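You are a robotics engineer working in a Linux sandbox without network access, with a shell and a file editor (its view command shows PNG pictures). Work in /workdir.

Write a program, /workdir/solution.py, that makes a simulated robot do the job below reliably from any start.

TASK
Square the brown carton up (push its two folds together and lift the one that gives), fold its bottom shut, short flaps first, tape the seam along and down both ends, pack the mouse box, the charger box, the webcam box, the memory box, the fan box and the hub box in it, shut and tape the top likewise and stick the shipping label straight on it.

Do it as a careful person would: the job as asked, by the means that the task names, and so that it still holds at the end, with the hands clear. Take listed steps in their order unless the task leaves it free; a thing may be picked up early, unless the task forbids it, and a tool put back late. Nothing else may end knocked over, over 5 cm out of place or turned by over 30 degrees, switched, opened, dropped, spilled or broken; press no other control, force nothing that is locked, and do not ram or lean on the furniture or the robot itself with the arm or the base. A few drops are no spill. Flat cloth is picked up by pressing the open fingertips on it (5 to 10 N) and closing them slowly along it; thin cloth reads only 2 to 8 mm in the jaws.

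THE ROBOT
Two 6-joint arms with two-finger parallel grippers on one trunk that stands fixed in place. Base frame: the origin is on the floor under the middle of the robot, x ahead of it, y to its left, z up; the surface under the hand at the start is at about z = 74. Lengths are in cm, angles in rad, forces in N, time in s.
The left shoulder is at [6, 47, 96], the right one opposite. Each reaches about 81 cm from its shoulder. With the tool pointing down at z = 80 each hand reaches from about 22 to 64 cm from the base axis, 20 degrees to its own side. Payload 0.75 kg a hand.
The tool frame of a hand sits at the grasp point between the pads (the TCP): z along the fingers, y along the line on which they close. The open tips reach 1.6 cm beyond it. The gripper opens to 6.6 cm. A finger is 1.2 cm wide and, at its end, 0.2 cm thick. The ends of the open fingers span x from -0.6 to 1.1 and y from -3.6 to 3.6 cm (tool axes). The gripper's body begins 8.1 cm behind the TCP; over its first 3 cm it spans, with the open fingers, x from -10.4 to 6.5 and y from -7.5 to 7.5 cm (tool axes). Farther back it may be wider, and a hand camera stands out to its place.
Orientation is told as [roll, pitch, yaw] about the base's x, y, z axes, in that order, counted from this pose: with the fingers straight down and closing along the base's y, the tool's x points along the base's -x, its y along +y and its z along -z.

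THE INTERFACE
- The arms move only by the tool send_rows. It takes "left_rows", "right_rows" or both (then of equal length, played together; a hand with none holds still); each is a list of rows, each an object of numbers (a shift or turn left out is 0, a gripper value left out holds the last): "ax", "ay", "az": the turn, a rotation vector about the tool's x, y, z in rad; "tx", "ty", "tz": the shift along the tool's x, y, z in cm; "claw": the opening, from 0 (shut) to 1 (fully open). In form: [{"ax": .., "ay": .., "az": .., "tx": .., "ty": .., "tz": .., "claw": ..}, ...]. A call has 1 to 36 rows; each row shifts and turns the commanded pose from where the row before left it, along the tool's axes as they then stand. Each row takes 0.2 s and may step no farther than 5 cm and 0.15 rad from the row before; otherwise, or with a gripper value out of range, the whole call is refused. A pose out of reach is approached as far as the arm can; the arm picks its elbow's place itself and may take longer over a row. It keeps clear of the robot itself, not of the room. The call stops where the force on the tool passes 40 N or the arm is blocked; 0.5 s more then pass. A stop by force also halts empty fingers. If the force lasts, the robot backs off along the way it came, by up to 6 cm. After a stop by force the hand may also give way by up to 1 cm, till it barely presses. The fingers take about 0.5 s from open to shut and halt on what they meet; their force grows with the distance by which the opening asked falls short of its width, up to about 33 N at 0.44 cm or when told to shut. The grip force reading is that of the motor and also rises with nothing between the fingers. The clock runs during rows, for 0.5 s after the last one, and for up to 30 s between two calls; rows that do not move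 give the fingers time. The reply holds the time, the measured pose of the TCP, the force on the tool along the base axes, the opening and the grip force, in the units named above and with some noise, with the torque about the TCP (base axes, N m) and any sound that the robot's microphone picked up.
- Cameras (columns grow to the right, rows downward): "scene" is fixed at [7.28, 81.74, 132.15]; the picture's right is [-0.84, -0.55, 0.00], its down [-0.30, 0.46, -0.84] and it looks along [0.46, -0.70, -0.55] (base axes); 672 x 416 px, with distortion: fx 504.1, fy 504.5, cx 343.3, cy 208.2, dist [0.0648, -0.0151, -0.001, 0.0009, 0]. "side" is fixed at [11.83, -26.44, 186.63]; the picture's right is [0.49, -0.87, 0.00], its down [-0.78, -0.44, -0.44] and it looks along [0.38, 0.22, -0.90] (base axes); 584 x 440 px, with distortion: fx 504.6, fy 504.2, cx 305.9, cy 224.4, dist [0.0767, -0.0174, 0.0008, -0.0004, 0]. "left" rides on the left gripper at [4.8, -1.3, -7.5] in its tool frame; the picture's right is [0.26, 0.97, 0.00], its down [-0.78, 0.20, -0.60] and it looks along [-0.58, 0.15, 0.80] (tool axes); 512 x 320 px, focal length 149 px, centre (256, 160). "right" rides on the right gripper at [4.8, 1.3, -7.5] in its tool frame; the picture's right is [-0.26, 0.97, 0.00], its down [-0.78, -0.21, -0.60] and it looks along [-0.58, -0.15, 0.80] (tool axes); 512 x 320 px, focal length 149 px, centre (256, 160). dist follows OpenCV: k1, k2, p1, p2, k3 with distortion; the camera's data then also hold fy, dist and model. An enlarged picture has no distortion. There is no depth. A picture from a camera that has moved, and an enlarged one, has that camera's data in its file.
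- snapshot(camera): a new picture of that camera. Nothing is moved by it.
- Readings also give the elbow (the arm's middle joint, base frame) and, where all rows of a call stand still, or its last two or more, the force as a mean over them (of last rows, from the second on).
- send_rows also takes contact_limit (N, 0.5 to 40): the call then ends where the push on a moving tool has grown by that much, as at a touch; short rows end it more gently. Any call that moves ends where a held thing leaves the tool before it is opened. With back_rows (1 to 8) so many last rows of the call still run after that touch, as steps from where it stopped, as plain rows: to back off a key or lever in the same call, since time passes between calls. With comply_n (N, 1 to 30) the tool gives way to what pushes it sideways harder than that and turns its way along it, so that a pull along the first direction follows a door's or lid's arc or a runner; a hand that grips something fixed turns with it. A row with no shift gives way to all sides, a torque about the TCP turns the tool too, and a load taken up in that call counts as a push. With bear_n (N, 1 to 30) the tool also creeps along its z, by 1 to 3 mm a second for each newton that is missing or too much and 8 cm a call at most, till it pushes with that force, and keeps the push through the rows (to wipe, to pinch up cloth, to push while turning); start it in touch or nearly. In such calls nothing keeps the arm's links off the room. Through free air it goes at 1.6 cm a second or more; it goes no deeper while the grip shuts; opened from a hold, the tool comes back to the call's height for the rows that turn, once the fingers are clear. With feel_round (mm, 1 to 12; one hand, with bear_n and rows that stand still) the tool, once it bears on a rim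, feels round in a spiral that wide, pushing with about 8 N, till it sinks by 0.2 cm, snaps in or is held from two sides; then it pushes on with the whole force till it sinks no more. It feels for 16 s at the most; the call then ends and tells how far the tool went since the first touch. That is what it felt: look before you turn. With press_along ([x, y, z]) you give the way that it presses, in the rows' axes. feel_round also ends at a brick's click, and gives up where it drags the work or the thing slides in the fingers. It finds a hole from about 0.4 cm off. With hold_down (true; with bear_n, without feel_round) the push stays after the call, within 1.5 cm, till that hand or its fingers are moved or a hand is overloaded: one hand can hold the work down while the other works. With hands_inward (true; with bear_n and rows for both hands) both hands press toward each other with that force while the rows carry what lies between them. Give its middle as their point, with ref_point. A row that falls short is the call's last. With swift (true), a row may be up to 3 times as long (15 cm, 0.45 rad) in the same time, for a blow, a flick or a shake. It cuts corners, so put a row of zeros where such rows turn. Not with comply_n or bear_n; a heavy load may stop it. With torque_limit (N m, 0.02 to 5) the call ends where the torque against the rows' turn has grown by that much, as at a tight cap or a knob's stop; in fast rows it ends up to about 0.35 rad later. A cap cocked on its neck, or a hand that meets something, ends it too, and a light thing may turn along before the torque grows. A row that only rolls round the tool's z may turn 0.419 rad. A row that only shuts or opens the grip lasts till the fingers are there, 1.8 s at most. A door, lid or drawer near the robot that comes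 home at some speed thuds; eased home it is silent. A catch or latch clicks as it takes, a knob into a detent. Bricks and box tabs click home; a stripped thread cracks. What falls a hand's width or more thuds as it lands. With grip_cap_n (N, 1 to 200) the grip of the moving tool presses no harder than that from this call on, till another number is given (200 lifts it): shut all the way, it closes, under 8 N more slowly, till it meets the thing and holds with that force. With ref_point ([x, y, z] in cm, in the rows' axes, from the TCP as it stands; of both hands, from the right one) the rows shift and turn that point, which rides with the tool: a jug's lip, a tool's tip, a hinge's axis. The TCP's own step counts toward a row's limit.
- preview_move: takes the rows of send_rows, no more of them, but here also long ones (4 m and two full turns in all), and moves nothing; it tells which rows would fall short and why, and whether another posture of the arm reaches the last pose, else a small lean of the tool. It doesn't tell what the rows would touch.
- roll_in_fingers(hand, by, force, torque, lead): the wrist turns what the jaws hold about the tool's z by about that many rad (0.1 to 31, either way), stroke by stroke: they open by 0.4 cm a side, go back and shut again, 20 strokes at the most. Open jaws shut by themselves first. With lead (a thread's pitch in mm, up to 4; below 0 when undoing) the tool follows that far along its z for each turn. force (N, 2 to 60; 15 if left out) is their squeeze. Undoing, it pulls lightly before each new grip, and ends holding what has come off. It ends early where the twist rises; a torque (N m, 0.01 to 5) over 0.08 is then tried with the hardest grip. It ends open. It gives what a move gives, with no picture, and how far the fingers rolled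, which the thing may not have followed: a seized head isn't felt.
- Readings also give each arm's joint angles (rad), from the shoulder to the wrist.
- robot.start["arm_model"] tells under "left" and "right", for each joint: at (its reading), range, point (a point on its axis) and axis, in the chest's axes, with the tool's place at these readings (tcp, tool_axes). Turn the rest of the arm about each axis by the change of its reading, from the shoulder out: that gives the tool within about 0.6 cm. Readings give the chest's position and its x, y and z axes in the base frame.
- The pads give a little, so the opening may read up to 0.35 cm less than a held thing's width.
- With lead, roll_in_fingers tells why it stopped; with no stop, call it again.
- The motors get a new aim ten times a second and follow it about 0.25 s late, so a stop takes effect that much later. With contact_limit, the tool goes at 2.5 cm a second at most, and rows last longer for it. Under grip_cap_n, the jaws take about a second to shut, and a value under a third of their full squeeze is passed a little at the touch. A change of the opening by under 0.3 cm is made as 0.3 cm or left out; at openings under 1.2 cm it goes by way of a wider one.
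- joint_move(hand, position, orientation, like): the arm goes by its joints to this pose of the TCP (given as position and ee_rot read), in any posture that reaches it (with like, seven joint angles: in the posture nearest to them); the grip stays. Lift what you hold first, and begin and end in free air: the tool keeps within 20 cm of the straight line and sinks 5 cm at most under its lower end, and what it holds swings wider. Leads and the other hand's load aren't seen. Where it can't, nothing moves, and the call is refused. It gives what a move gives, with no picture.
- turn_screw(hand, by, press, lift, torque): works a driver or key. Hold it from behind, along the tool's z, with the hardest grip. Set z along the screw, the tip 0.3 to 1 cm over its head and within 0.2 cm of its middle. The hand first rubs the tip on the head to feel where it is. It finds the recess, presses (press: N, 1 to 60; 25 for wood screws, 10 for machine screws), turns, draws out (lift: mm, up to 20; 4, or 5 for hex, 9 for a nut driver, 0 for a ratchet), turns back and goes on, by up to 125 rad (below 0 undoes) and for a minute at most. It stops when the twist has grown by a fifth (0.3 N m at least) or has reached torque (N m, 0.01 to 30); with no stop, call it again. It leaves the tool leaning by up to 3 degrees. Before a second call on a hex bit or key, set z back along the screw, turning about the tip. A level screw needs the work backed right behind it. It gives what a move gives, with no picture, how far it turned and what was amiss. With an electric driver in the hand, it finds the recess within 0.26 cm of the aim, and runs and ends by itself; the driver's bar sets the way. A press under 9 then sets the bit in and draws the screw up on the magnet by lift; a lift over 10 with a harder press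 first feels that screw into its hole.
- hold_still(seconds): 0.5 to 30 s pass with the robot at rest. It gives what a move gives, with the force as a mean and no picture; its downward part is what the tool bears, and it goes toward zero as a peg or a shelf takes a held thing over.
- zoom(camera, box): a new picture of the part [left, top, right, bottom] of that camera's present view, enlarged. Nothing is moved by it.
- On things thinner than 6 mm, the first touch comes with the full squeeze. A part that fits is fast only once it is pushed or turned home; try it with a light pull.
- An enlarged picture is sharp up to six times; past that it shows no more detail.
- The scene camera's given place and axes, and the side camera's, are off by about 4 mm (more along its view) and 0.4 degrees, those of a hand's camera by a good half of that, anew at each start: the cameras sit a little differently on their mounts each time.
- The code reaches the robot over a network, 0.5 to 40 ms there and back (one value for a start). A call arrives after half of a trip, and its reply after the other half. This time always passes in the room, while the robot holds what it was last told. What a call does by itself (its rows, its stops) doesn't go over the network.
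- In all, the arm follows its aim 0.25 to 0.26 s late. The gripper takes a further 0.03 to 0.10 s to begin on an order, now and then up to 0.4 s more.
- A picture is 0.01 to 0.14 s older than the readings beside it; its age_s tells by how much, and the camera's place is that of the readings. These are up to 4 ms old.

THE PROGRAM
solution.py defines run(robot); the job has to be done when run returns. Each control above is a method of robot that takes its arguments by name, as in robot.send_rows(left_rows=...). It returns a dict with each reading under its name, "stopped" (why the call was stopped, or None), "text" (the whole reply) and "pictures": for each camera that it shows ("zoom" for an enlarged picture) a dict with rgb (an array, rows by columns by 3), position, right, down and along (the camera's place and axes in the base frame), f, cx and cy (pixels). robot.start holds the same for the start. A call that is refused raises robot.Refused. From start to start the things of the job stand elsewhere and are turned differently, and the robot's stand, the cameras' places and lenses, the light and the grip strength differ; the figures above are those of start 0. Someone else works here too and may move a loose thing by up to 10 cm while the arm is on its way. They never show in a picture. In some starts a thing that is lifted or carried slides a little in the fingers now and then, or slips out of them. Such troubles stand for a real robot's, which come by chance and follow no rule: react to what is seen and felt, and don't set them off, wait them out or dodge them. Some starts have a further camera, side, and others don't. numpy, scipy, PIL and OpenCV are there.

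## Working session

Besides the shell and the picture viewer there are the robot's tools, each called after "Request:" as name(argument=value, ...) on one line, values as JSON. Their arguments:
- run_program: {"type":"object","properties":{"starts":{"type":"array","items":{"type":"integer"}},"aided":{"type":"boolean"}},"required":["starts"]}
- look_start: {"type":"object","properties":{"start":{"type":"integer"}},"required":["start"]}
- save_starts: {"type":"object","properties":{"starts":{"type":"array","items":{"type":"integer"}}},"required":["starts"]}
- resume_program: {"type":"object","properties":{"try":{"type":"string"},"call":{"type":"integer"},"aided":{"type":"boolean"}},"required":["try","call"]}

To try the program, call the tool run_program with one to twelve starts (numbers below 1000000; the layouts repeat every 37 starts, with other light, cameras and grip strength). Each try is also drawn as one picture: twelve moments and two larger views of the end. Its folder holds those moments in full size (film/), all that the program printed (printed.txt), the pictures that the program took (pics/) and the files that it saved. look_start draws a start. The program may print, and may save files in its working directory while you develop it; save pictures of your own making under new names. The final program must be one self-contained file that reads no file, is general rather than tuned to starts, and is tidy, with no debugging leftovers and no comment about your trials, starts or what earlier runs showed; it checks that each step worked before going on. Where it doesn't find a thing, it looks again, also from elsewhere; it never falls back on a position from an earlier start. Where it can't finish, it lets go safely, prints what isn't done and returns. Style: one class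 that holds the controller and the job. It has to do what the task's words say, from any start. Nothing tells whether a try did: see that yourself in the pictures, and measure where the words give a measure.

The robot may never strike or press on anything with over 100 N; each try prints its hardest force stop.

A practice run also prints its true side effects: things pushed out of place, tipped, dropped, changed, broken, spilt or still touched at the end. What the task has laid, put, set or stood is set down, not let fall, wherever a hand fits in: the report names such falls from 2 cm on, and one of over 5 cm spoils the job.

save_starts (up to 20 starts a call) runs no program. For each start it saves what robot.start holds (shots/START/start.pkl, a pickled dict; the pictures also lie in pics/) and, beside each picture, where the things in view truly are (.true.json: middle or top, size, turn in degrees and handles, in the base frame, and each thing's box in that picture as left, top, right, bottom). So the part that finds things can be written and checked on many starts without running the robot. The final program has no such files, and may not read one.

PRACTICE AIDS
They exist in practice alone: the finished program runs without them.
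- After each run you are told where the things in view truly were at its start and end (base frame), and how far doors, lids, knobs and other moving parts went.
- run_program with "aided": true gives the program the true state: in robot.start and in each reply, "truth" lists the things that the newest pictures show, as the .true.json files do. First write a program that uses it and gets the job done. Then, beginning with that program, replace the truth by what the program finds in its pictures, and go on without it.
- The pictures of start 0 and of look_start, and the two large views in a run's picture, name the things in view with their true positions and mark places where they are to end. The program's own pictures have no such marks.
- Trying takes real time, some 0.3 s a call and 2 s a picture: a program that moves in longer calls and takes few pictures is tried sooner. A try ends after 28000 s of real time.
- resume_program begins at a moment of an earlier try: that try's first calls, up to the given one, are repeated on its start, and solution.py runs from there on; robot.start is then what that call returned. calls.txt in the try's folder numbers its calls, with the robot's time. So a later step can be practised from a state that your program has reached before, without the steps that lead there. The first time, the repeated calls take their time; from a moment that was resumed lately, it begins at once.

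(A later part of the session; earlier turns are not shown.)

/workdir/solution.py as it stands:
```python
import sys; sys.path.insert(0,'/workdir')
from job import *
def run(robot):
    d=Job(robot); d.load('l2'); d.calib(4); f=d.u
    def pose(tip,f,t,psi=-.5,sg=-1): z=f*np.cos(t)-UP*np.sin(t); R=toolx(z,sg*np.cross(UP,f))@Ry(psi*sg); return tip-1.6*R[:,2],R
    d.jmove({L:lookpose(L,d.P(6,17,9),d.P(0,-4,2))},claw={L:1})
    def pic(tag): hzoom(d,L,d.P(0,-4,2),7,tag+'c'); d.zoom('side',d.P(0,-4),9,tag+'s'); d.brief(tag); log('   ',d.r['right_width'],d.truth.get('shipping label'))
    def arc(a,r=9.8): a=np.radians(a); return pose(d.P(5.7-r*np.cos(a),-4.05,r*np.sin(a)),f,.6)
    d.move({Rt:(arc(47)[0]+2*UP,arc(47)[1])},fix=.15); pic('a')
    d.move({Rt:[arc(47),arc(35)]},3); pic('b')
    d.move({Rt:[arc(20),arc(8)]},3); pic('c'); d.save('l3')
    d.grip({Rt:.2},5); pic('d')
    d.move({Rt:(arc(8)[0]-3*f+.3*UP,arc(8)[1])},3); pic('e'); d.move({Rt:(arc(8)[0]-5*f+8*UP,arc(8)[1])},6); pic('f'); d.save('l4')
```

```bash
cd /workdir; for f in cal.py cal2.py cal3.py mkx.py runs/032_start4/solution.py; do echo "## $f"; cat $f; done
```

```text
## cal.py
import pickle,sys,time,cv2
from kin import *
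from ortho import proj
np.set_printoptions(precision=2,suppress=True,linewidth=170)
UP=np.array([0,0,1.]); KIN={h:Kin(h) for h in('left','right')}
def axes(p):
    U,_,Vt=np.linalg.svd(np.column_stack([p['right'],p['down'],p['along']])); return U@Vt
class View:
    def __init__(s,cam,q,p):
        s.cam,s.q,s.p=cam,q,p; s.c0=np.array(p['position'],float); s.A0=axes(p); s.c,s.A=s.c0,s.A0
        s.gray=cv2.cvtColor(p['rgb'],cv2.COLOR_RGB2GRAY)
        if q is not None:
            P,R=KIN[cam].fk(q); s.m=R.T@(s.c0-P); s.M=R.T@s.A0
    def place(s,x):
        if s.q is None: s.c=s.c0+x[:3]; s.A=ex(x[3:6])@s.A0; return
        k=KIN[s.cam]; P,R=k.fk(s.q+x[:6]); B=ex(x[9:12]); P=k.S+B@(P-k.S)+x[6:9]; R=B@R
        s.c=P+R@(s.m+x[12:15]); s.A=R@ex(x[15:18])@s.M
    def pix(s,X):
        q=(X-s.c)@s.A; return q[...,:2]/np.maximum(q[...,2:],1e-3)*s.p['f']+[s.p['cx'],s.p['cy']]
def feats(v,o,a,b,size,sc):
    g=np.stack(np.meshgrid(np.arange(size[0]*sc)/sc,np.arange(size[1]*sc)/sc),-1); X=o+g[...,:1]*a+g[...,1:]*b
    u=v.pix(X).astype('f4'); im=cv2.remap(v.gray,u[...,0],u[...,1],cv2.INTER_CUBIC)
    m=np.full(v.gray.shape,255,'u1')
    mask=cv2.erode(cv2.remap(m,u[...,0],u[...,1],cv2.INTER_NEAREST),np.ones((9,9),'u1'))
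    sift=cv2.SIFT_create(1500,contrastThreshold=.02,enable_precise_upscale=True); kp=list({k.pt:k for k in sift.detect(im,mask)}.values())
    for k in kp: k.angle=0
    kp,de=sift.compute(im,kp)
    if not kp: return np.zeros((0,3)),np.zeros((0,2)),np.zeros((0,128),'f4'),np.zeros(0),im
    pt=np.array([k.pt for k in kp])/sc; X=o+pt[:,:1]*a+pt[:,1:]*b; q=(X-v.c)@v.A
    de=np.sqrt(de/de.sum(1,keepdims=True))
    return X,q[:,:2]/q[:,2:],de,np.array([k.size for k in kp]),im
def match(F,G,rad):
    if len(F[0])<5 or len(G[0])<5: return np.zeros((0,2),int)
    D=2-2*F[2]@G[2].T; D[(np.linalg.norm(F[0][:,None]-G[0],axis=2)>rad)|(np.abs(np.log(F[3][:,None]/G[3]))>.5)]=9
    j=D.argmin(1); i=np.arange(len(j)); two=np.partition(D,1,axis=1)[:,:2]
    ok=(D.argmin(0)[j]==i)&(two[:,0]<.6*np.minimum(two[:,1],.5))
    return np.c_[i,j][ok]
if __name__=='__main__':
    o,t=pickle.load(open(sys.argv[1],'rb')); Vs=[View(*a) for a in o[2:]]
    lean=.3; up=np.array([np.sin(lean),0,np.cos(lean)])
    for name,pl in(('t',(np.array([75,50,75.]),np.array([0,-1.,0]),np.array([-1.,0,0]),(110,55),6)),('p',(np.array([69,30,74.])+up*50,np.array([0,-1.,0]),-up,(70,52),8))):
        t0=time.time(); F=[feats(v,*pl) for v in Vs]; print([len(f[0]) for f in F],time.time()-t0)
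        print(np.array([[len(match(a,b,10)) if a is not b else 0 for a in F] for b in F]))
        ims=[cv2.resize(f[4],None,fx=.7,fy=.7,interpolation=cv2.INTER_AREA) for f in F]; ims+=[ims[0]*0]*(16-len(ims))
        cv2.imwrite(f'v/{name}.png',np.vstack([np.hstack(ims[i:i+4]) for i in range(0,16,4)]))
## cal2.py
from cal import *
import itertools
SIG={'arm':np.r_[np.radians([1,1,1,4,3,4]),[.5,.5,.2],np.radians([.4,.4,.4]),[.2]*3,np.radians([.23]*3)],'fix':np.r_[[.4]*3,np.radians([.4]*3)]}
TRUE={4:([-.6,0,.13,3.95,1.34],[.47,-.35,0],[.32,-.1,-.6]),11:([.62,.04,-.32,-4.14,1.79],[.41,.41,-.11],[-.29,0,.62])}
def fkx(h,q,x):
    k=KIN[h]; P,R=k.fk(q+x[:6]); B=ex(x[9:12]); return k.S+B@(P-k.S)+x[6:9],B@R
def gather(Vs,planes,rad):
    M=[]
    for pl in planes:
        F=[feats(v,*pl) for v in Vs]
        for i,j in itertools.combinations(range(len(Vs)),2):
            m=match(F[i],F[j],rad)
            if len(m)<6: continue
            a,b=F[i][0][m[:,0]],F[j][0][m[:,1]]
            M.append(np.c_[np.full(len(m),i),np.full(len(m),j),F[i][1][m[:,0]],F[j][1][m[:,1]],np.full(len(m),pl is planes[0]),np.maximum(F[i][3][m[:,0]],F[j][3][m[:,1]])])
    return np.vstack(M)
def solve(Vs,M,z,scales):
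    cams=sorted({v.cam for v in Vs}); sig=[SIG['arm' if c in KIN else 'fix'] for c in cams]; ed=np.cumsum([0]+[len(s) for s in sig]); sig=np.concatenate(sig)
    if z is None: z=np.zeros(len(sig))
    I,J=M[:,0].astype(int),M[:,1].astype(int); a=np.c_[M[:,2:4],I*0+1]; b=np.c_[M[:,4:6],I*0+1]; a/=np.linalg.norm(a,axis=1)[:,None]; b/=np.linalg.norm(b,axis=1)[:,None]
    def rays(z):
        x=z*sig
        for v in Vs: k=cams.index(v.cam); v.place(x[ed[k]:ed[k+1]])
        C=np.array([v.c for v in Vs]); A=np.array([v.A for v in Vs])
        return C[I],np.einsum('nij,nj->ni',A[I],a),C[J],np.einsum('nij,nj->ni',A[J],b)
    def res(z):
        c,d,e,f=rays(z); B=e-c; n1,n2=np.cross(B,d),np.cross(B,f)
        return (n1*f).sum(1)/np.sqrt((n1*n1).sum(1)+(n2*n2).sum(1))
    for s in scales:
        r=res(z); Jc=np.column_stack([(res(z+1e-4*e)-r)/1e-4 for e in np.eye(len(z))])
        dz=z*0
        for it in range(5):
            w=1/(1+((r+Jc@dz)/s)**2)**2/s**2/4
            dz=-np.linalg.solve(Jc.T@(Jc*w[:,None])+np.eye(len(z)),Jc.T@(w*r)+z)
        z=z+dz
    r=res(z); c,d,e,f=rays(z); n=np.cross(d,f); t=(np.cross(e-c,f)*n).sum(1)/(n*n).sum(1)
    return z,{c:(z*sig)[ed[k]:ed[k+1]] for k,c in enumerate(cams)},r,c+d*t[:,None]
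def report(X,st):
    for c,x in X.items():
        print(c,np.degrees(x[:6]) if c in KIN else np.r_[x[:3],np.degrees(x[3:])],x[6:9],np.degrees(x[9:12]),x[12:15],np.degrees(x[15:]))
    if st in TRUE:
        dq,t,r=TRUE[st]; xt=np.r_[np.radians(dq),0,t,np.radians(r)]; rng=np.random.default_rng(0); E=[]
        while len(E)<200:
            p=rng.uniform([30,-10,75],[55,40,105]); z=unit(rng.normal(size=3)*[1,1,.5]-UP); y=unit(np.cross(z,rng.normal(size=3))); q=KIN['left'].ik(p,np.c_[np.cross(y,z),y,z])
            if KIN['left'].ok(q): E.append(fkx('left',q,X['left'])[0]-fkx('left',q,xt)[0])
        print('tcp err mean',np.mean(E,0),'sd',np.std(E,0))
if __name__=='__main__':
    o,t=pickle.load(open(sys.argv[1],'rb')); Vs=[View(*a) for a in o[2:]]; st=int(sys.argv[1].split('start')[1].split('/')[0])
    lean=.55; up=np.array([np.sin(lean),0,np.cos(lean)]); t0=time.time()
    planes=[(np.array([69,30,74.])+up*40,np.array([0,-1.,0]),-up,(70,42),8),(np.array([75,50,75.]),np.array([0,-1.,0]),np.array([-1.,0,0]),(110,55),6)]
    M=gather(Vs,planes,10); z,X,r,P=solve(Vs,M,None,[.08,.04,.02,.01,.005,.003]); print(len(M),(abs(r)<.004).mean(),np.median(abs(r)),time.time()-t0); report(X,st)
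    g=(abs(r)<.003)&(M[:,6]>0)&(P[:,2]>78)&(P[:,0]>65)&(P[:,0]<100); Q=P[g]
    for it in range(6):
        c=Q.mean(0); n=np.linalg.svd(Q-c,full_matrices=False)[2][2]; d=abs((P[g]-c)@n); Q=P[g][d<max(.3,np.percentile(d,80-it*2))]
    n*=np.sign(n[2]); up=unit(UP-n*n[2]); a=np.cross(up,n); print('placard',c,n,'lean',np.arcsin(n[2]),'foot',c-up*(c[2]-74)/up[2],np.median(d))
    planes[0]=(c-a*25+up*20,a,-up,(50,40),10)
    M=gather(Vs,planes,2.5); z,X,r,P=solve(Vs,M,z,[.005,.003,.002,.002]); print(len(M),(abs(r)<.004).mean(),np.median(abs(r)),time.time()-t0); report(X,st)
    g=(abs(r)<.002)&(M[:,6]==0); print(np.histogram(P[g,2],np.arange(73,80,.25))[0])
## cal3.py
from cal2 import *
from scipy.sparse import coo_matrix
from scipy.sparse.csgraph import connected_components
def tracks(Vs,planes,rad,tol):
    """observations (view, ray x, ray y, size, plane) and their point numbers"""
    O=[];E=[];n=0
    for k,pl in enumerate(planes):
        F=[feats(v,*pl) for v in Vs]; o=n+np.cumsum([0]+[len(f[0]) for f in F]); n=o[-1]
        O+=[np.c_[np.full(len(f[0]),i),f[1],f[3],np.full(len(f[0]),k)] for i,f in enumerate(F)]
        for i,j in itertools.combinations(range(len(Vs)),2):
            m=match(F[i],F[j],rad); d,f=[np.c_[F[a][1][b],np.ones(len(b))]@Vs[a].A.T for a,b in((i,m[:,0]),(j,m[:,1]))]
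            d/=np.linalg.norm(d,axis=1)[:,None]; f/=np.linalg.norm(f,axis=1)[:,None]
            B=Vs[j].c-Vs[i].c; n1,n2=np.cross(B,d),np.cross(B,f); r=(n1*f).sum(1)/np.sqrt((n1*n1).sum(1)+(n2*n2).sum(1))
            E.append((m+[o[i],o[j]])[abs(r)<tol])
    O=np.vstack(O); E=np.vstack(E); lab=connected_components(coo_matrix((np.ones(len(E)),E.T),(n,n)),directed=False)[1]
    g=np.bincount(lab)[lab]>=3; return O[g],np.unique(lab[g],return_inverse=True)[1]
def ba(Vs,O,K,X,nt=.05,nr=.001,extra=None,its=8):
    cams=sorted(X); sig=[SIG['arm' if c in KIN else 'fix'] for c in cams]; ed=np.cumsum([0]+[len(s) for s in sig]); nv=len(Vs)
    sig=np.concatenate(sig+[[nt]*3+[nr]*3]*nv); z=np.r_[np.concatenate([X[c] for c in cams]),np.zeros(6*nv)]/sig; I=O[:,0].astype(int); N=K.max()+1
    def poses(z):
        x=z*sig
        for i,v in enumerate(Vs): k=cams.index(v.cam); v.place(x[ed[k]:ed[k+1]]); e=x[ed[-1]+6*i:][:6]; v.c=v.c+e[:3]; v.A=ex(e[3:])@v.A
        return np.array([v.c for v in Vs]),np.array([v.A for v in Vs])
    ray=np.c_[O[:,1:3],I*0+1]; ray/=np.linalg.norm(ray,axis=1)[:,None]; w=np.ones(len(O)); s0=.0006+.0001*O[:,3]
    def acc(a): out=np.zeros((N,)+a.shape[1:]); np.add.at(out,K,a); return out
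    for it in range(its):
        G=[poses(z+1e-3*e) for e in np.eye(len(z))] if it%4==0 else None; C,A=poses(z)
        if G: G=np.array([np.c_[c-C,Rot.from_matrix(a@A.transpose(0,2,1)).as_rotvec()].ravel()/1e-3 for c,a in G]).T; T=G
        d=np.einsum('nij,nj->ni',A[I],ray); Pj=np.eye(3)-d[:,:,None]*d[:,None]
        for k in range(3):
            W=Pj*w[:,None,None]; Hp=acc(W)+1e-9*np.eye(3); P=np.linalg.solve(Hp,acc(W@C[I][...,None]))[...,0]
            D=P[K]-C[I]; dist=np.linalg.norm(D,axis=1); r=(Pj@D[...,None])[...,0]; e=np.linalg.norm(r,axis=1)/dist
            w=1/(s0*dist)**2/(1+(e/s0/2)**2)**2
        W=Pj*w[:,None,None]; Hi=np.linalg.inv(acc(W)+1e-3*np.eye(3))
        Jc=np.concatenate([np.broadcast_to(-np.eye(3),(len(O),3,3)),np.cross(np.eye(3)[None],D[:,None])],2)   # d(point in ray frame)/d(pose)
        WJ=W@Jc; Hcp=np.zeros((N,nv,3,6)); np.add.at(Hcp,(K,I),WJ); Hcp=Hcp.transpose(0,2,1,3).reshape(N,3,-1)
        Hc=-Hcp.reshape(3*N,-1).T@(Hi@Hcp).reshape(3*N,-1); g=np.zeros((nv,6)); np.add.at(g,I,(r[:,None]@WJ)[:,0]); g=g.ravel()-((Hi@acc(W@r[...,None]))*Hcp).sum((0,1))
        B=np.zeros((nv,6,6)); np.add.at(B,I,Jc.transpose(0,2,1)@WJ)
        for i in range(nv): Hc[6*i:6*i+6,6*i:6*i+6]+=B[i]
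        if extra:
            a,b=extra(P,-Hi@Hcp,Hi); Hc+=a.T@a; g+=a.T@b
        Hz=T.T@Hc@T+np.eye(len(z)); z=z-np.linalg.solve(Hz,T.T@g+z)
    poses(z); x=z*sig; print('obs',len(O),'pts',N,'med',np.median(e),'nuis',np.abs(x[ed[-1]:].reshape(-1,6)).mean(0)*[1,1,1,57,57,57],'sd',np.degrees(np.sqrt(np.diag(np.linalg.inv(Hz)))*sig)[:6])
    return {c:x[ed[k]:ed[k+1]] for k,c in enumerate(cams)},P,np.sqrt(Hi[:,2,2])
def heights(P,sd,t):
    for a in t:
        if a['name'].endswith('box') or 'label' in a['name']:
            q=(P-a['centre'])@Rz(np.radians(a['yaw'])); g=(abs(q[:,0])<a['size'][0]/2)&(abs(q[:,1])<a['size'][1]/2)&(abs(q[:,2]-a['size'][2]/2)<1.5)&(sd<.3)
            if g.any(): print('  ',a['name'],g.sum(),'%.2f'%np.median(q[g,2]-a['size'][2]/2),end='')
    print()
if __name__=='__main__':
    o,t=pickle.load(open(sys.argv[1],'rb')); Vs=[View(*a) for a in o[2:]]; st=int(sys.argv[1].split('start')[1].split('/')[0])
    lean=.5236; up=np.array([np.sin(lean),0,np.cos(lean)]); t0=time.time()
    planes=[(np.array([70,35,74.])+up*36,np.array([0,-1.,0]),-up,(70,38),9),(np.array([75,60,76.]),np.array([0,-1.,0]),np.array([-1.,0,0]),(120,55),7)]
    M=gather(Vs,planes,10); z,X,r,P=solve(Vs,M,None,[.08,.04,.02,.01,.005,.003]); report(X,st)
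    O,K=tracks(Vs,planes,5,.005)
    for nt,nr in((.001,.00001),(.03,.0005),(.1,.002)):
        Y,P,sd=ba(Vs,O,K,X,nt,nr); report(Y,st); heights(P,sd,t)
    print(time.time()-t0)
## mkx.py
from cal3 import *
for st,sh in((4,[.14,-.4,-.03]),(11,[.12,.15,-.55])):
    o,t=pickle.load(open(f'runs/032_start{st}/cal.pkl','rb')); Vs=[View(*a) for a in o[2:]]
    lean=.5236; up=np.array([np.sin(lean),0,np.cos(lean)])
    planes=[(np.array([70,35,74.])+up*36,np.array([0,-1.,0]),-up,(70,38),9),(np.array([75,60,76.]),np.array([0,-1.,0]),np.array([-1.,0,0]),(120,55),7)]
    M=gather(Vs,planes,10); z,X,r,P=solve(Vs,M,None,[.08,.04,.02,.01,.005,.003]); O,K=tracks(Vs,planes,5,.005); X,P,sd=ba(Vs,O,K,X,.03,.0005)
    for h in KIN: X[h][6:9]+=sh
    report(X,st); pickle.dump(X,open(f'st/X{st}.pkl','wb'))
## runs/032_start4/solution.py
import sys; sys.path.insert(0,'/workdir')
from dev import *
CAL=np.array([[-0.18,0.11,2.12,1.65,1.09,1.41],[1.04,0.9,0.57,-0.32,2.02,0.35],[0.92,-0.7,2.8,-1.78,0.63,-0.44],[1.11,0.8,0.62,-0.9,1.55,-2.23],[0.08,0.31,1.61,0.48,1.46,-1.15],[1.38,0.47,1.72,1.66,-1.16,1.22]])
PARK=V(-.3,-.4,1.95,0,1.6,0); MIR={Rt:np.ones(6),L:V(-1,1,1,-1,1,-1)}
def run(robot):
    d=Dev(robot); d.init_cams(); out=[]
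    d.jmove({h:PARK*MIR[h] for h in H})
    for c in d.cams: out.append((c,None,d.snap(c)))
    out.append(('side',None,d.zoom('side',V(50,5,76),32)))
    truth=d.truth
    for h in H:
        for q in CAL:
            d.jmove({h:q*MIR[h]})
            z=robot.zoom(camera=h,box=[76,0,436,225])['pictures']['zoom']; out.append((h,d.qm(h),z)); cv2.imwrite(f'c{len(out):02d}.png',z['rgb'][...,::-1])
        d.jmove({h:PARK*MIR[h]})
    pickle.dump((out,robot.start['truth']),open('cal.pkl','wb')); log({k:v for k,v in z.items() if k!='rgb'})
```

```bash
cd /workdir; for r in 013 014 016 017 028 042 055 064 065 066 067; do f=$(ls runs/${r}_*/solution.py | head -1); echo "## $f"; cat $f; done; cat dry.py lg m.py tr.py
```

```text
## runs/013_start4/solution.py
import sys; sys.path.insert(0,'/workdir')
from dev import *
def run(robot):
    d=Dev(robot); d.load('b'); c,u,v=d.c,d.u,d.v
    def hand(sg,uu,z,tilt):
        zz=-UP*np.cos(tilt)+sg*u*np.sin(tilt); return c+u*uu+UP*z-zz*1.6, toolx(zz,-sg*u)
    for i,uu in enumerate((24,23.5,23,22.5,22,21.5,21)):
        d.move({Rt:hand(-1,uu,3.5+i*.2,.55)},speed=2); d.brief(uu)
    d.zoom('scene',c+u*5+UP*6,20,'a0')
    d.save('c')
## runs/014_start4/solution.py
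import sys; sys.path.insert(0,'/workdir')
from dev import *
def run(robot):
    d=Dev(robot); d.load('c'); c,u,v=d.c,d.u,d.v
    def hand(sg,uu,z,tilt):
        zz=-UP*np.cos(tilt)+sg*u*np.sin(tilt); return c+u*uu+UP*z-zz*1.6, toolx(zz,-sg*u)
    def arc(a,r=15,push=0): a=np.radians(a); return hand(-1,10.3-push+r*np.cos(a),.3+r*np.sin(a),.55+a*.35)
    for a,r,p in ((25,15,2),(35,14.5,1),(45,14,.5),(55,14,0)):
        d.move({Rt:arc(a,r,p),L:hand(1,-11,1.,max(.35,np.radians(a-30)))},speed=4); d.brief(a)
    d.move({Rt:arc(30,14)},speed=4); d.brief('rel')
    for a in (60,70,80,90):
        d.move({Rt:arc(a,14),L:hand(1,-10.5,2.,np.radians(a-38))},speed=6); d.brief(a)
    d.zoom('scene',c+u*5+UP*6,22,'a0')
    d.move({Rt:arc(45,14)},speed=6); d.brief('rel')
    d.zoom('scene',c+u*5+UP*6,22,'a1')
    d.r=robot.hold_still(seconds=5); d.n+=1; d.brief()
    d.save('d')
## runs/016_start4/solution.py
import sys; sys.path.insert(0,'/workdir')
from dev import *
def run(robot):
    d=Dev(robot); d.load('d')
    c=V(45.2,.6,74); a=np.radians(-96); u=V(np.cos(a),np.sin(a),0); v=np.cross(UP,u)
    def hand(sg,uu,z,tilt):
        zz=-UP*np.cos(tilt)+sg*u*np.sin(tilt); return c+u*uu+UP*z-zz*1.6, toolx(zz,-sg*u)
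    def arc(a,r=15,push=0): a=np.radians(a); return hand(-1,11.-push+r*np.cos(a),.3+r*np.sin(a),min(1.1,.55+a*.35))
    t=np.radians(50); zz=np.sin(t)*(v*.97+u*.24)-UP*np.cos(t); R=toolx(zz,-UP); tip=c-u*2-v*12-zz*1.6
    p,R1=d.aim(L); d.move({L:(p+UP*16-u*4,R1)}); d.jmove({L:(tip-v*4-u*9+UP*19,R)}); d.move({L:[(tip-v*3+UP*6,R),(tip+UP*2,R)]},claw={L:0},fix=.3); d.brief()
    d.move({L:(tip+UP*0,R)},speed=4); d.brief()
    d.move({Rt:arc(20,14)},speed=5); d.brief('rel')
    d.zoom('scene',c+u*5+UP*6,22,'a0')
    for top in (90,110,125):
        d.move({Rt:[arc(a,13) for a in np.arange(30,top+1,5)]},speed=8); d.brief(top)
        d.zoom('scene',c+u*5+UP*6,22,f'a{top}')
        d.move({Rt:[arc(a,13) for a in np.arange(top,29,-5)]},speed=4); d.brief('rel')
        d.r=robot.hold_still(seconds=3); d.n+=1; d.brief()
    d.save('e')
## runs/017_start4/solution.py
import sys; sys.path.insert(0,'/workdir')
from dev import *
def run(robot):
    d=Dev(robot); d.load('e')
    c=V(45.2,.6,74); a=np.radians(-96); u=V(np.cos(a),np.sin(a),0); v=np.cross(UP,u)
    def hand(sg,uu,z,tilt):
        zz=-UP*np.cos(tilt)+sg*u*np.sin(tilt); return c+u*uu+UP*z-zz*1.6, toolx(zz,-sg*u)
    def arc(a,r=15,push=0): a=np.radians(a); return hand(-1,11.-push+r*np.cos(a),.3+r*np.sin(a),min(1.1,.55+a*.35))
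    def wait(t): d.r=robot.hold_still(seconds=t); d.n+=1; d.brief('wait')
    for top,t in ((125,1),(125,10),(125,30),(90,30),(140,1)):
        d.move({Rt:[arc(a,13) for a in np.arange(40,top+1,5)]},speed=8); wait(t)
        d.move({Rt:[arc(a,13) for a in np.arange(top,39,-5)]},speed=8); d.brief('rel')
    wait(30)
    d.save('f')
## runs/028_start4/solution.py
import sys; sys.path.insert(0,'/workdir')
from dev import *
def run(robot):
    d=Dev(robot); d.load('f')
    for h in H: d.bias[h]*=0
    yaw=np.radians(-95); u=V(np.cos(yaw),np.sin(yaw),0); v=np.cross(UP,u); c=V(45.3,.9,82.1)+.55*u
    def pic(tag): d.zoom('scene',d.c,19,tag); d.brief(tag)
    def hold(c,u,roll,back=0):
        v=np.cross(UP,u); A=ex(u*roll); b=.5
        z=v*np.cos(b)-u*np.sin(b); R=tool(z,UP*S)
        return c+A@(8*UP-11.8*v-back*z+.5*u),A@R
    S=-1
    p,R=d.aim(L); d.c=c
    d.move({L:[(p+2*UP,R),(p+2*UP-6*v,R)],Rt:[(d.aim(Rt)[0]+4*u,d.aim(Rt)[1])]*2})
    d.move({h:(d.aim(h)[0]+16*UP,d.aim(h)[1]) for h in H}); d.brief('up')
    d.move({L:(c-34*u-15*v+12*UP,d.aim(L)[1])})
    d.jmove({Rt:hold(c+12*UP,u,0,6)},claw={Rt:.7}); log(d.qd[Rt])
    d.move({Rt:hold(c,u,0,6)}); d.move({Rt:hold(c,u,0)},8,fix=.2); pic('a')
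    d.grip({Rt:0},5); pic('b')
    yaw2=np.radians(-105); u2=V(np.cos(yaw2),np.sin(yaw2),0); c2=V(41,-12,87.2)
    d.move({Rt:hold(c+5*UP,u,0)},8); pic('c')
    d.move({Rt:[hold(c+10*UP,u,-.5),hold(c2+4*UP,u2,-np.pi/2)]},10); d.c=c2+3*UP; pic('d')
    d.move({Rt:hold(c2,u2,-np.pi/2)},4); pic('e'); d.c2=c2; d.u=u2; d.save('s0')
    d.grip({Rt:.7},4)
    d.move({Rt:hold(c2,u2,-np.pi/2,8)},6); pic('f');  d.save('s1'); log([(t['name'][13:],t.get('centre'),t.get('pivot')) for t in d.r['truth'] if 'carton' in t['name']])
## runs/042_start4/solution.py
import sys; sys.path.insert(0,'/workdir')
from job import *
def run(robot):
    d=Job(robot); d.load('t1'); d.calib(4); d.mid=0; VERB.append(1); d.way={h:np.zeros(6) for h in H}; d.load_n={h:0 for h in H}
    d.jmove({L:d.pinch(L,8)},claw={L:.7})
    d.grip({Rt:.7}); d.move({Rt:d.pinch(Rt,9)}); d.resync(Rt)
    d.move({L:d.pinch(L)},fix=.2); d.grip({L:0},5)
    d.fold_short(Rt); d.save('t2')
    d.jmove({Rt:(V(35,-30,110),d.aim(Rt)[1])})
    W=[d.pinch(L,0,1.5)]
    for f in (.33,.66,1): d.frame(39+f*.5,-2.6-f,-95+95*f); W.append(d.pinch(L,0,1.5))
    d.move({L:W+[d.pinch(L)]},8); d.grip({L:.7}); d.move({L:d.pinch(L,10)}); d.pic('a')
    if not DRY:
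        T=d.truth; c=(V(*T['brown carton']['centre'])+V(*T['brown carton back wall']['centre']))/2; d.frame(c[0],c[1],T['brown carton']['yaw'])
    d.jmove({h:d.long(h,0,out=4,up=8) for h in H},claw={L:0}); log(d.qd)
    d.move({h:d.long(h,0,out=1.5) for h in H},fix=.2); d.pic('l0')
    d.move({h:[d.long(h,a) for a in (0,15,30)] for h in H},6); d.pic('l1')
    d.move({h:[d.long(h,a,r) for a,r in ((50,6),(70,5.5),(90,4.5))] for h in H},6); d.brief('l2')
    d.move({L:d.long(L,90,4.5,on=5,up=-1)},6); d.brief('l3')
    d.move({Rt:[d.long(Rt,90,4.5,up=3),d.long(Rt,90,4.5,up=8,out=12)]}); d.pic('l4'); d.save('t3')
    d.take_gun(V(42.6,-42.5,76.9),-3); d.gun_state('g0'); log(d.qd)
    d.move({Rt:[d.gun_pose(V(54,-24,88),gunR(-d.u,.17)),d.roll(16,-4,10)]},12,fix=.2); log(d.qd); d.gun_state('g1'); d.save('t4')
    if DRY: d.move({Rt:[d.roll(12,-5,10),d.roll(12,2,10),d.roll(-12,2,55),d.roll(-12,-14,55)]})
## runs/055_start4/solution.py
import sys; sys.path.insert(0,'/workdir')
from job import *
def run(robot):
    d=Job(robot); d.load('t2'); d.calib(4)
    d.jmove({Rt:(V(35,-30,110),d.aim(Rt)[1])})
    W=[d.pinch(L,0,1.5)]
    for f in (.33,.66,1): d.frame(39-f,-2.6-3.4*f,-95+95*f); W.append(d.pinch(L,0,1.5))
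    d.move({L:W+[d.pinch(L)]},8); d.grip({L:.7}); d.move({L:d.pinch(L,10)}); d.locate()
    d.close_long(); d.save('t3')
    d.take_gun(V(42.6,-42.5,76.9),-3); d.locate(92.45); log('ff',d.r['right_finger_force'])
    d.move({Rt:[d.gun_pose(V(50,-24,92),gunR(-d.u,.17)),d.roll(13.8,3,10)]},10); d.regauge(); d.move({Rt:d.roll(13.8,3,10)},fix=.2); d.gun_state('0',r=9); d.save('t4')
    d.move({Rt:d.roll(13.3,-5,10)},6)
    d.move({Rt:d.roll(7.8,-5,-3)},2); d.gun_state('a',r=9)
    d.move({Rt:d.roll(7.8,-.3,-3)},2); d.gun_state('b',r=9)
    d.move({Rt:[d.roll(12.5,-.3,8),d.roll(12.5,2.2,10),d.roll(8.5,2.2,10)]},4)
    d.move({Rt:d.roll(8.5,-.7,10)},2.5); d.gun_state('c',r=9)
    d.move({Rt:d.roll(12.5,-.7,10)},2.5); d.gun_state('d',r=9)
    d.move({Rt:[d.roll(12.5,2.2,10),d.roll(8.5,2.2,10)]},4)
    d.move({Rt:[d.roll(8.5,-.7,10),d.roll(5,-.7,10)]},2.5); d.gun_state('e',r=9)
    d.move({L:[d.post(L,d.P(-2,-1.3,1.5)),d.post(L,d.P(-2,5.5,1.5)),d.post(L,d.P(-2,5.5,-2))]},7)
    d.move({Rt:d.roll(-10.5,-.7,10)},4); d.save('t5')
    d.move({Rt:[d.roll(-11,.5,10),d.roll(-12.5,1,10),d.roll(-14,1,15)]},2.5); d.move({Rt:[d.roll(-14,0,35),d.roll(-13.5,-.7,70)]},8)
    d.move({Rt:d.roll(-9,0,70)},2.5); d.gun_state('f',r=9)
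    d.move({Rt:d.roll(-9,3,70)},2.5); d.gun_state('g',r=9)
    d.move({Rt:d.roll(-9,-1,70)},2.5); d.gun_state('h',r=9); d.save('t6')
    d.move({Rt:d.roll(-14,-1,70)},2.5); d.regauge(); d.move({Rt:d.roll(-16,-4.5,40)},5)
    d.move({Rt:d.roll(-17,9,20)},6); log([l for l in d.r['text'].split('\n') if 'heard' in l]); d.gun_state('j',r=12)
    d.move({L:d.post(L,d.P(-2,16,8))})
    d.move({Rt:d.gun_pose(V(40,-30,98),gunR(-d.u,.17))},12); d.put_gun(); d.pic('k',r=16); d.pic('l','scene',16); d.save('u0')
## runs/064_start4/solution.py
import sys; sys.path.insert(0,'/workdir')
from job import *
def run(robot):
    d=Job(robot); d.load('u2_061'); d.calib(4); d.relocate()
    d.open_long(150); d.move({Rt:(V(35,-25,105),d.aim(Rt)[1])}); d.relocate()
    d.lay('hub',(4.4,3.3,0),d.v,(d.u,25),-2.2,.8)
    d.lay('memory',(-4.4,-1.5,0),d.v,(-d.u,25),0,.7)
    d.lay('webcam',(0,3.1,0),-d.u,(d.v,18),1.8,2.4,-1.2)
    d.lay('mouse',(0,-3.15,-.3),d.v,None,0,1.6,1.5)
    d.lay('charger',(0,-2.5,3.5),d.v,None,0,1.2); d.pic('a'); d.save('u3')
    d.top_short(149,75); d.move({Rt:(V(35,-30,105),d.aim(Rt)[1])}); d.save('u3b')
    d.shove(38,-6); d.relocate(); d.save('u3c')
    d.top_long(); d.save('u4')
## runs/065_start4/solution.py
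import sys; sys.path.insert(0,'/workdir')
from job import *
def run(robot):
    d=Job(robot); d.load('u3c'); d.calib(4); d.relocate()
    d.shut_top(); d.save('u4'); d.tape(84.55); d.save('u7')
    d.zoom('side',V(64,-56,81),9,'lab'); d.zoom('scene',V(64,-56,80),9,'lab2'); log(d.truth.get('shipping label'))
## runs/066_start4/solution.py
import sys; sys.path.insert(0,'/workdir')
from job import *
def run(robot):
    d=Job(robot); d.load('u7'); d.calib(4)
    d.move({L:(d.aim(L)[0]+V(0,5,10),d.aim(L)[1])}); d.jmove({L:V(.3,-.4,1.95,0,1.6,0)})
    d.zoom('side',V(74,-8,82),9,'pl')
    c=V(64.2,-56.7,81.5); f=Rz(np.radians(-7))@V(1,0,0); n=np.cross(UP,f)
    def pose(tip,f,t,psi=-.5,sg=-1): z=f*np.cos(t)-UP*np.sin(t); R=toolx(z,sg*np.cross(UP,f))@Ry(psi*sg); return tip-1.6*R[:,2],R
    def pic(tag): d.zoom('scene',d.at(Rt)[0]+4*f,9,tag+'c'); d.zoom('side',d.at(Rt)[0]+4*f,9,tag+'s'); d.brief(tag); log('   ',d.r['right_width'],d.truth.get('shipping label'))
    tip=c-f*4.3; t=.6
    d.jmove({Rt:pose(tip-4*f+10*UP,f,t)},claw={Rt:.45}); d.move({Rt:pose(tip-3*f,f,t)},fix=.2); d.move({Rt:pose(tip,f,t)},5,fix=.15); pic('a'); d.save('l0')
    d.grip({Rt:0},6); pic('b')
    d.move({Rt:pose(tip+3*UP+f*.7,f,t)},3); pic('c')
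    d.move({Rt:pose(tip+7*UP+f*2.5,f,t)},3); pic('d')
    d.move({Rt:pose(tip+13*UP+f*4,f,t)},3); pic('e'); d.save('l1')
    d.frame(36.6,-5,-2,84.55); f=d.u
    d.move({Rt:pose(d.P(-4.3,-4.1,13),f,t)},10); pic('f'); d.save('l2')
## runs/067_start4/solution.py
import sys; sys.path.insert(0,'/workdir')
from job import *
def run(robot):
    d=Job(robot); d.load('l2'); d.calib(4); f=d.u
    def pose(tip,f,t,psi=-.5,sg=-1): z=f*np.cos(t)-UP*np.sin(t); R=toolx(z,sg*np.cross(UP,f))@Ry(psi*sg); return tip-1.6*R[:,2],R
    d.jmove({L:lookpose(L,d.P(6,17,9),d.P(0,-4,2))},claw={L:1})
    def pic(tag): hzoom(d,L,d.P(0,-4,2),7,tag+'c'); d.zoom('side',d.P(0,-4),9,tag+'s'); d.brief(tag); log('   ',d.r['right_width'],d.truth.get('shipping label'))
    def arc(a,r=9.8): a=np.radians(a); return pose(d.P(5.7-r*np.cos(a),-4.05,r*np.sin(a)),f,.6)
    d.move({Rt:(arc(47)[0]+2*UP,arc(47)[1])},fix=.15); pic('a')
    d.move({Rt:[arc(47),arc(35)]},3); pic('b')
    d.move({Rt:[arc(20),arc(8)]},3); pic('c'); d.save('l3')
    d.grip({Rt:.2},5); pic('d')
    d.move({Rt:(arc(8)[0]-3*f+.3*UP,arc(8)[1])},3); pic('e'); d.move({Rt:(arc(8)[0]-5*f+8*UP,arc(8)[1])},6); pic('f'); d.save('l4')
"""dry run of solution.py on an ideal robot: python3 dry.py START [state]"""
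import sys,os,pickle,runpy,numpy as np
sys.path.insert(0,'/workdir'); os.makedirs('/tmp/dry',exist_ok=True); os.chdir('/tmp/dry')
import dev
from dev import *
from tr import truth
n=sys.argv[1]; dev.DRY.append(1)
class Fake:
    dry=True
    class Refused(Exception): pass
    def __init__(s):
        s.start=pickle.load(open(f'/workdir/shots/{n}/start.pkl','rb')); os.chdir('/workdir'); s.start['truth']=list(truth(n).values()); os.chdir('/tmp/dry')
    def rep(s):
        r=dict(s.start); d=s.d
        for h in H: r[h+'_joint angles']=np.insert(d.qd[h]*d.k[h].sg,2,0)
        r['pictures']=dict(r['pictures'],zoom=r['pictures']['scene']); return r
    def __getattr__(s,k): return lambda **kw: s.rep()
f=Fake(); init=Dev.__init__; row=Dev.row; stat={h:[] for h in H}
def i2(s,r): f.d=s; init(s,r)
def r2(s,h,q):
    if np.abs(q-s.qd[h]).max()>.45: print('JUMP',s.n,h,q-s.qd[h])
    stat[h].append(q); return row(s,h,q)
Dev.__init__=i2; Dev.row=r2; Dev.save=lambda s,n:None
runpy.run_path('/workdir/solution.py')['run'](f)
for h in H:
    if stat[h]: print(h,'min',np.min(stat[h],0),'max',np.max(stat[h],0))
#!/bin/bash
cat $(ls -dt /workdir/runs/*/ | head -1)log.txt
import sys,glob,cv2,numpy as np,os
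run=sorted(glob.glob('/workdir/runs/*'),key=os.path.getmtime)[-1]
a=sys.argv[1:]
if a and os.path.isdir('/workdir/runs/'+a[0]): run='/workdir/runs/'+a.pop(0)
cols=int(a[0]); w=int(a[1]); fs=[]
for pat in a[2:]: fs+=sorted(glob.glob(run+'/'+pat))
ims=[]
for f in fs:
    im=cv2.imread(f); im=cv2.resize(im,(w,int(w*im.shape[0]/im.shape[1])),interpolation=cv2.INTER_AREA if im.shape[1]>w else cv2.INTER_CUBIC); cv2.putText(im,os.path.basename(f)[:-4],(3,14),0,.5,(0,0,255),1); ims.append(im)
h=max(i.shape[0] for i in ims); ims=[np.pad(i,((0,h-i.shape[0]),(0,0),(0,0))) for i in ims]
while len(ims)%cols: ims.append(np.zeros_like(ims[0]))
cv2.imwrite('/workdir/v/m.png',np.vstack([np.hstack(ims[i:i+cols]) for i in range(0,len(ims),cols)])); print(run,len(fs))
import json,glob,pickle
def truth(i):
    T={}
    for f in glob.glob(f'shots/{i}/pics/*.true.json'):
        for t in json.load(open(f))['things']: T[t['name']]=t
    return T
if __name__=='__main__':
    names=set()
    for i in range(37):
        T=truth(i); names|=set(T)
        s=pickle.load(open(f'shots/{i}/start.pkl','rb'))
        c=T['brown carton'];l=T.get('shipping label',{})
        print(i,'side' in s['pictures'],c['centre'],c['size'],c['yaw'],'| lab',l.get('centre'),l.get('yaw'),l.get('size'),T['brown carton back wall']['now'] if 'brown carton back wall' in T else None)
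    print(names)
```

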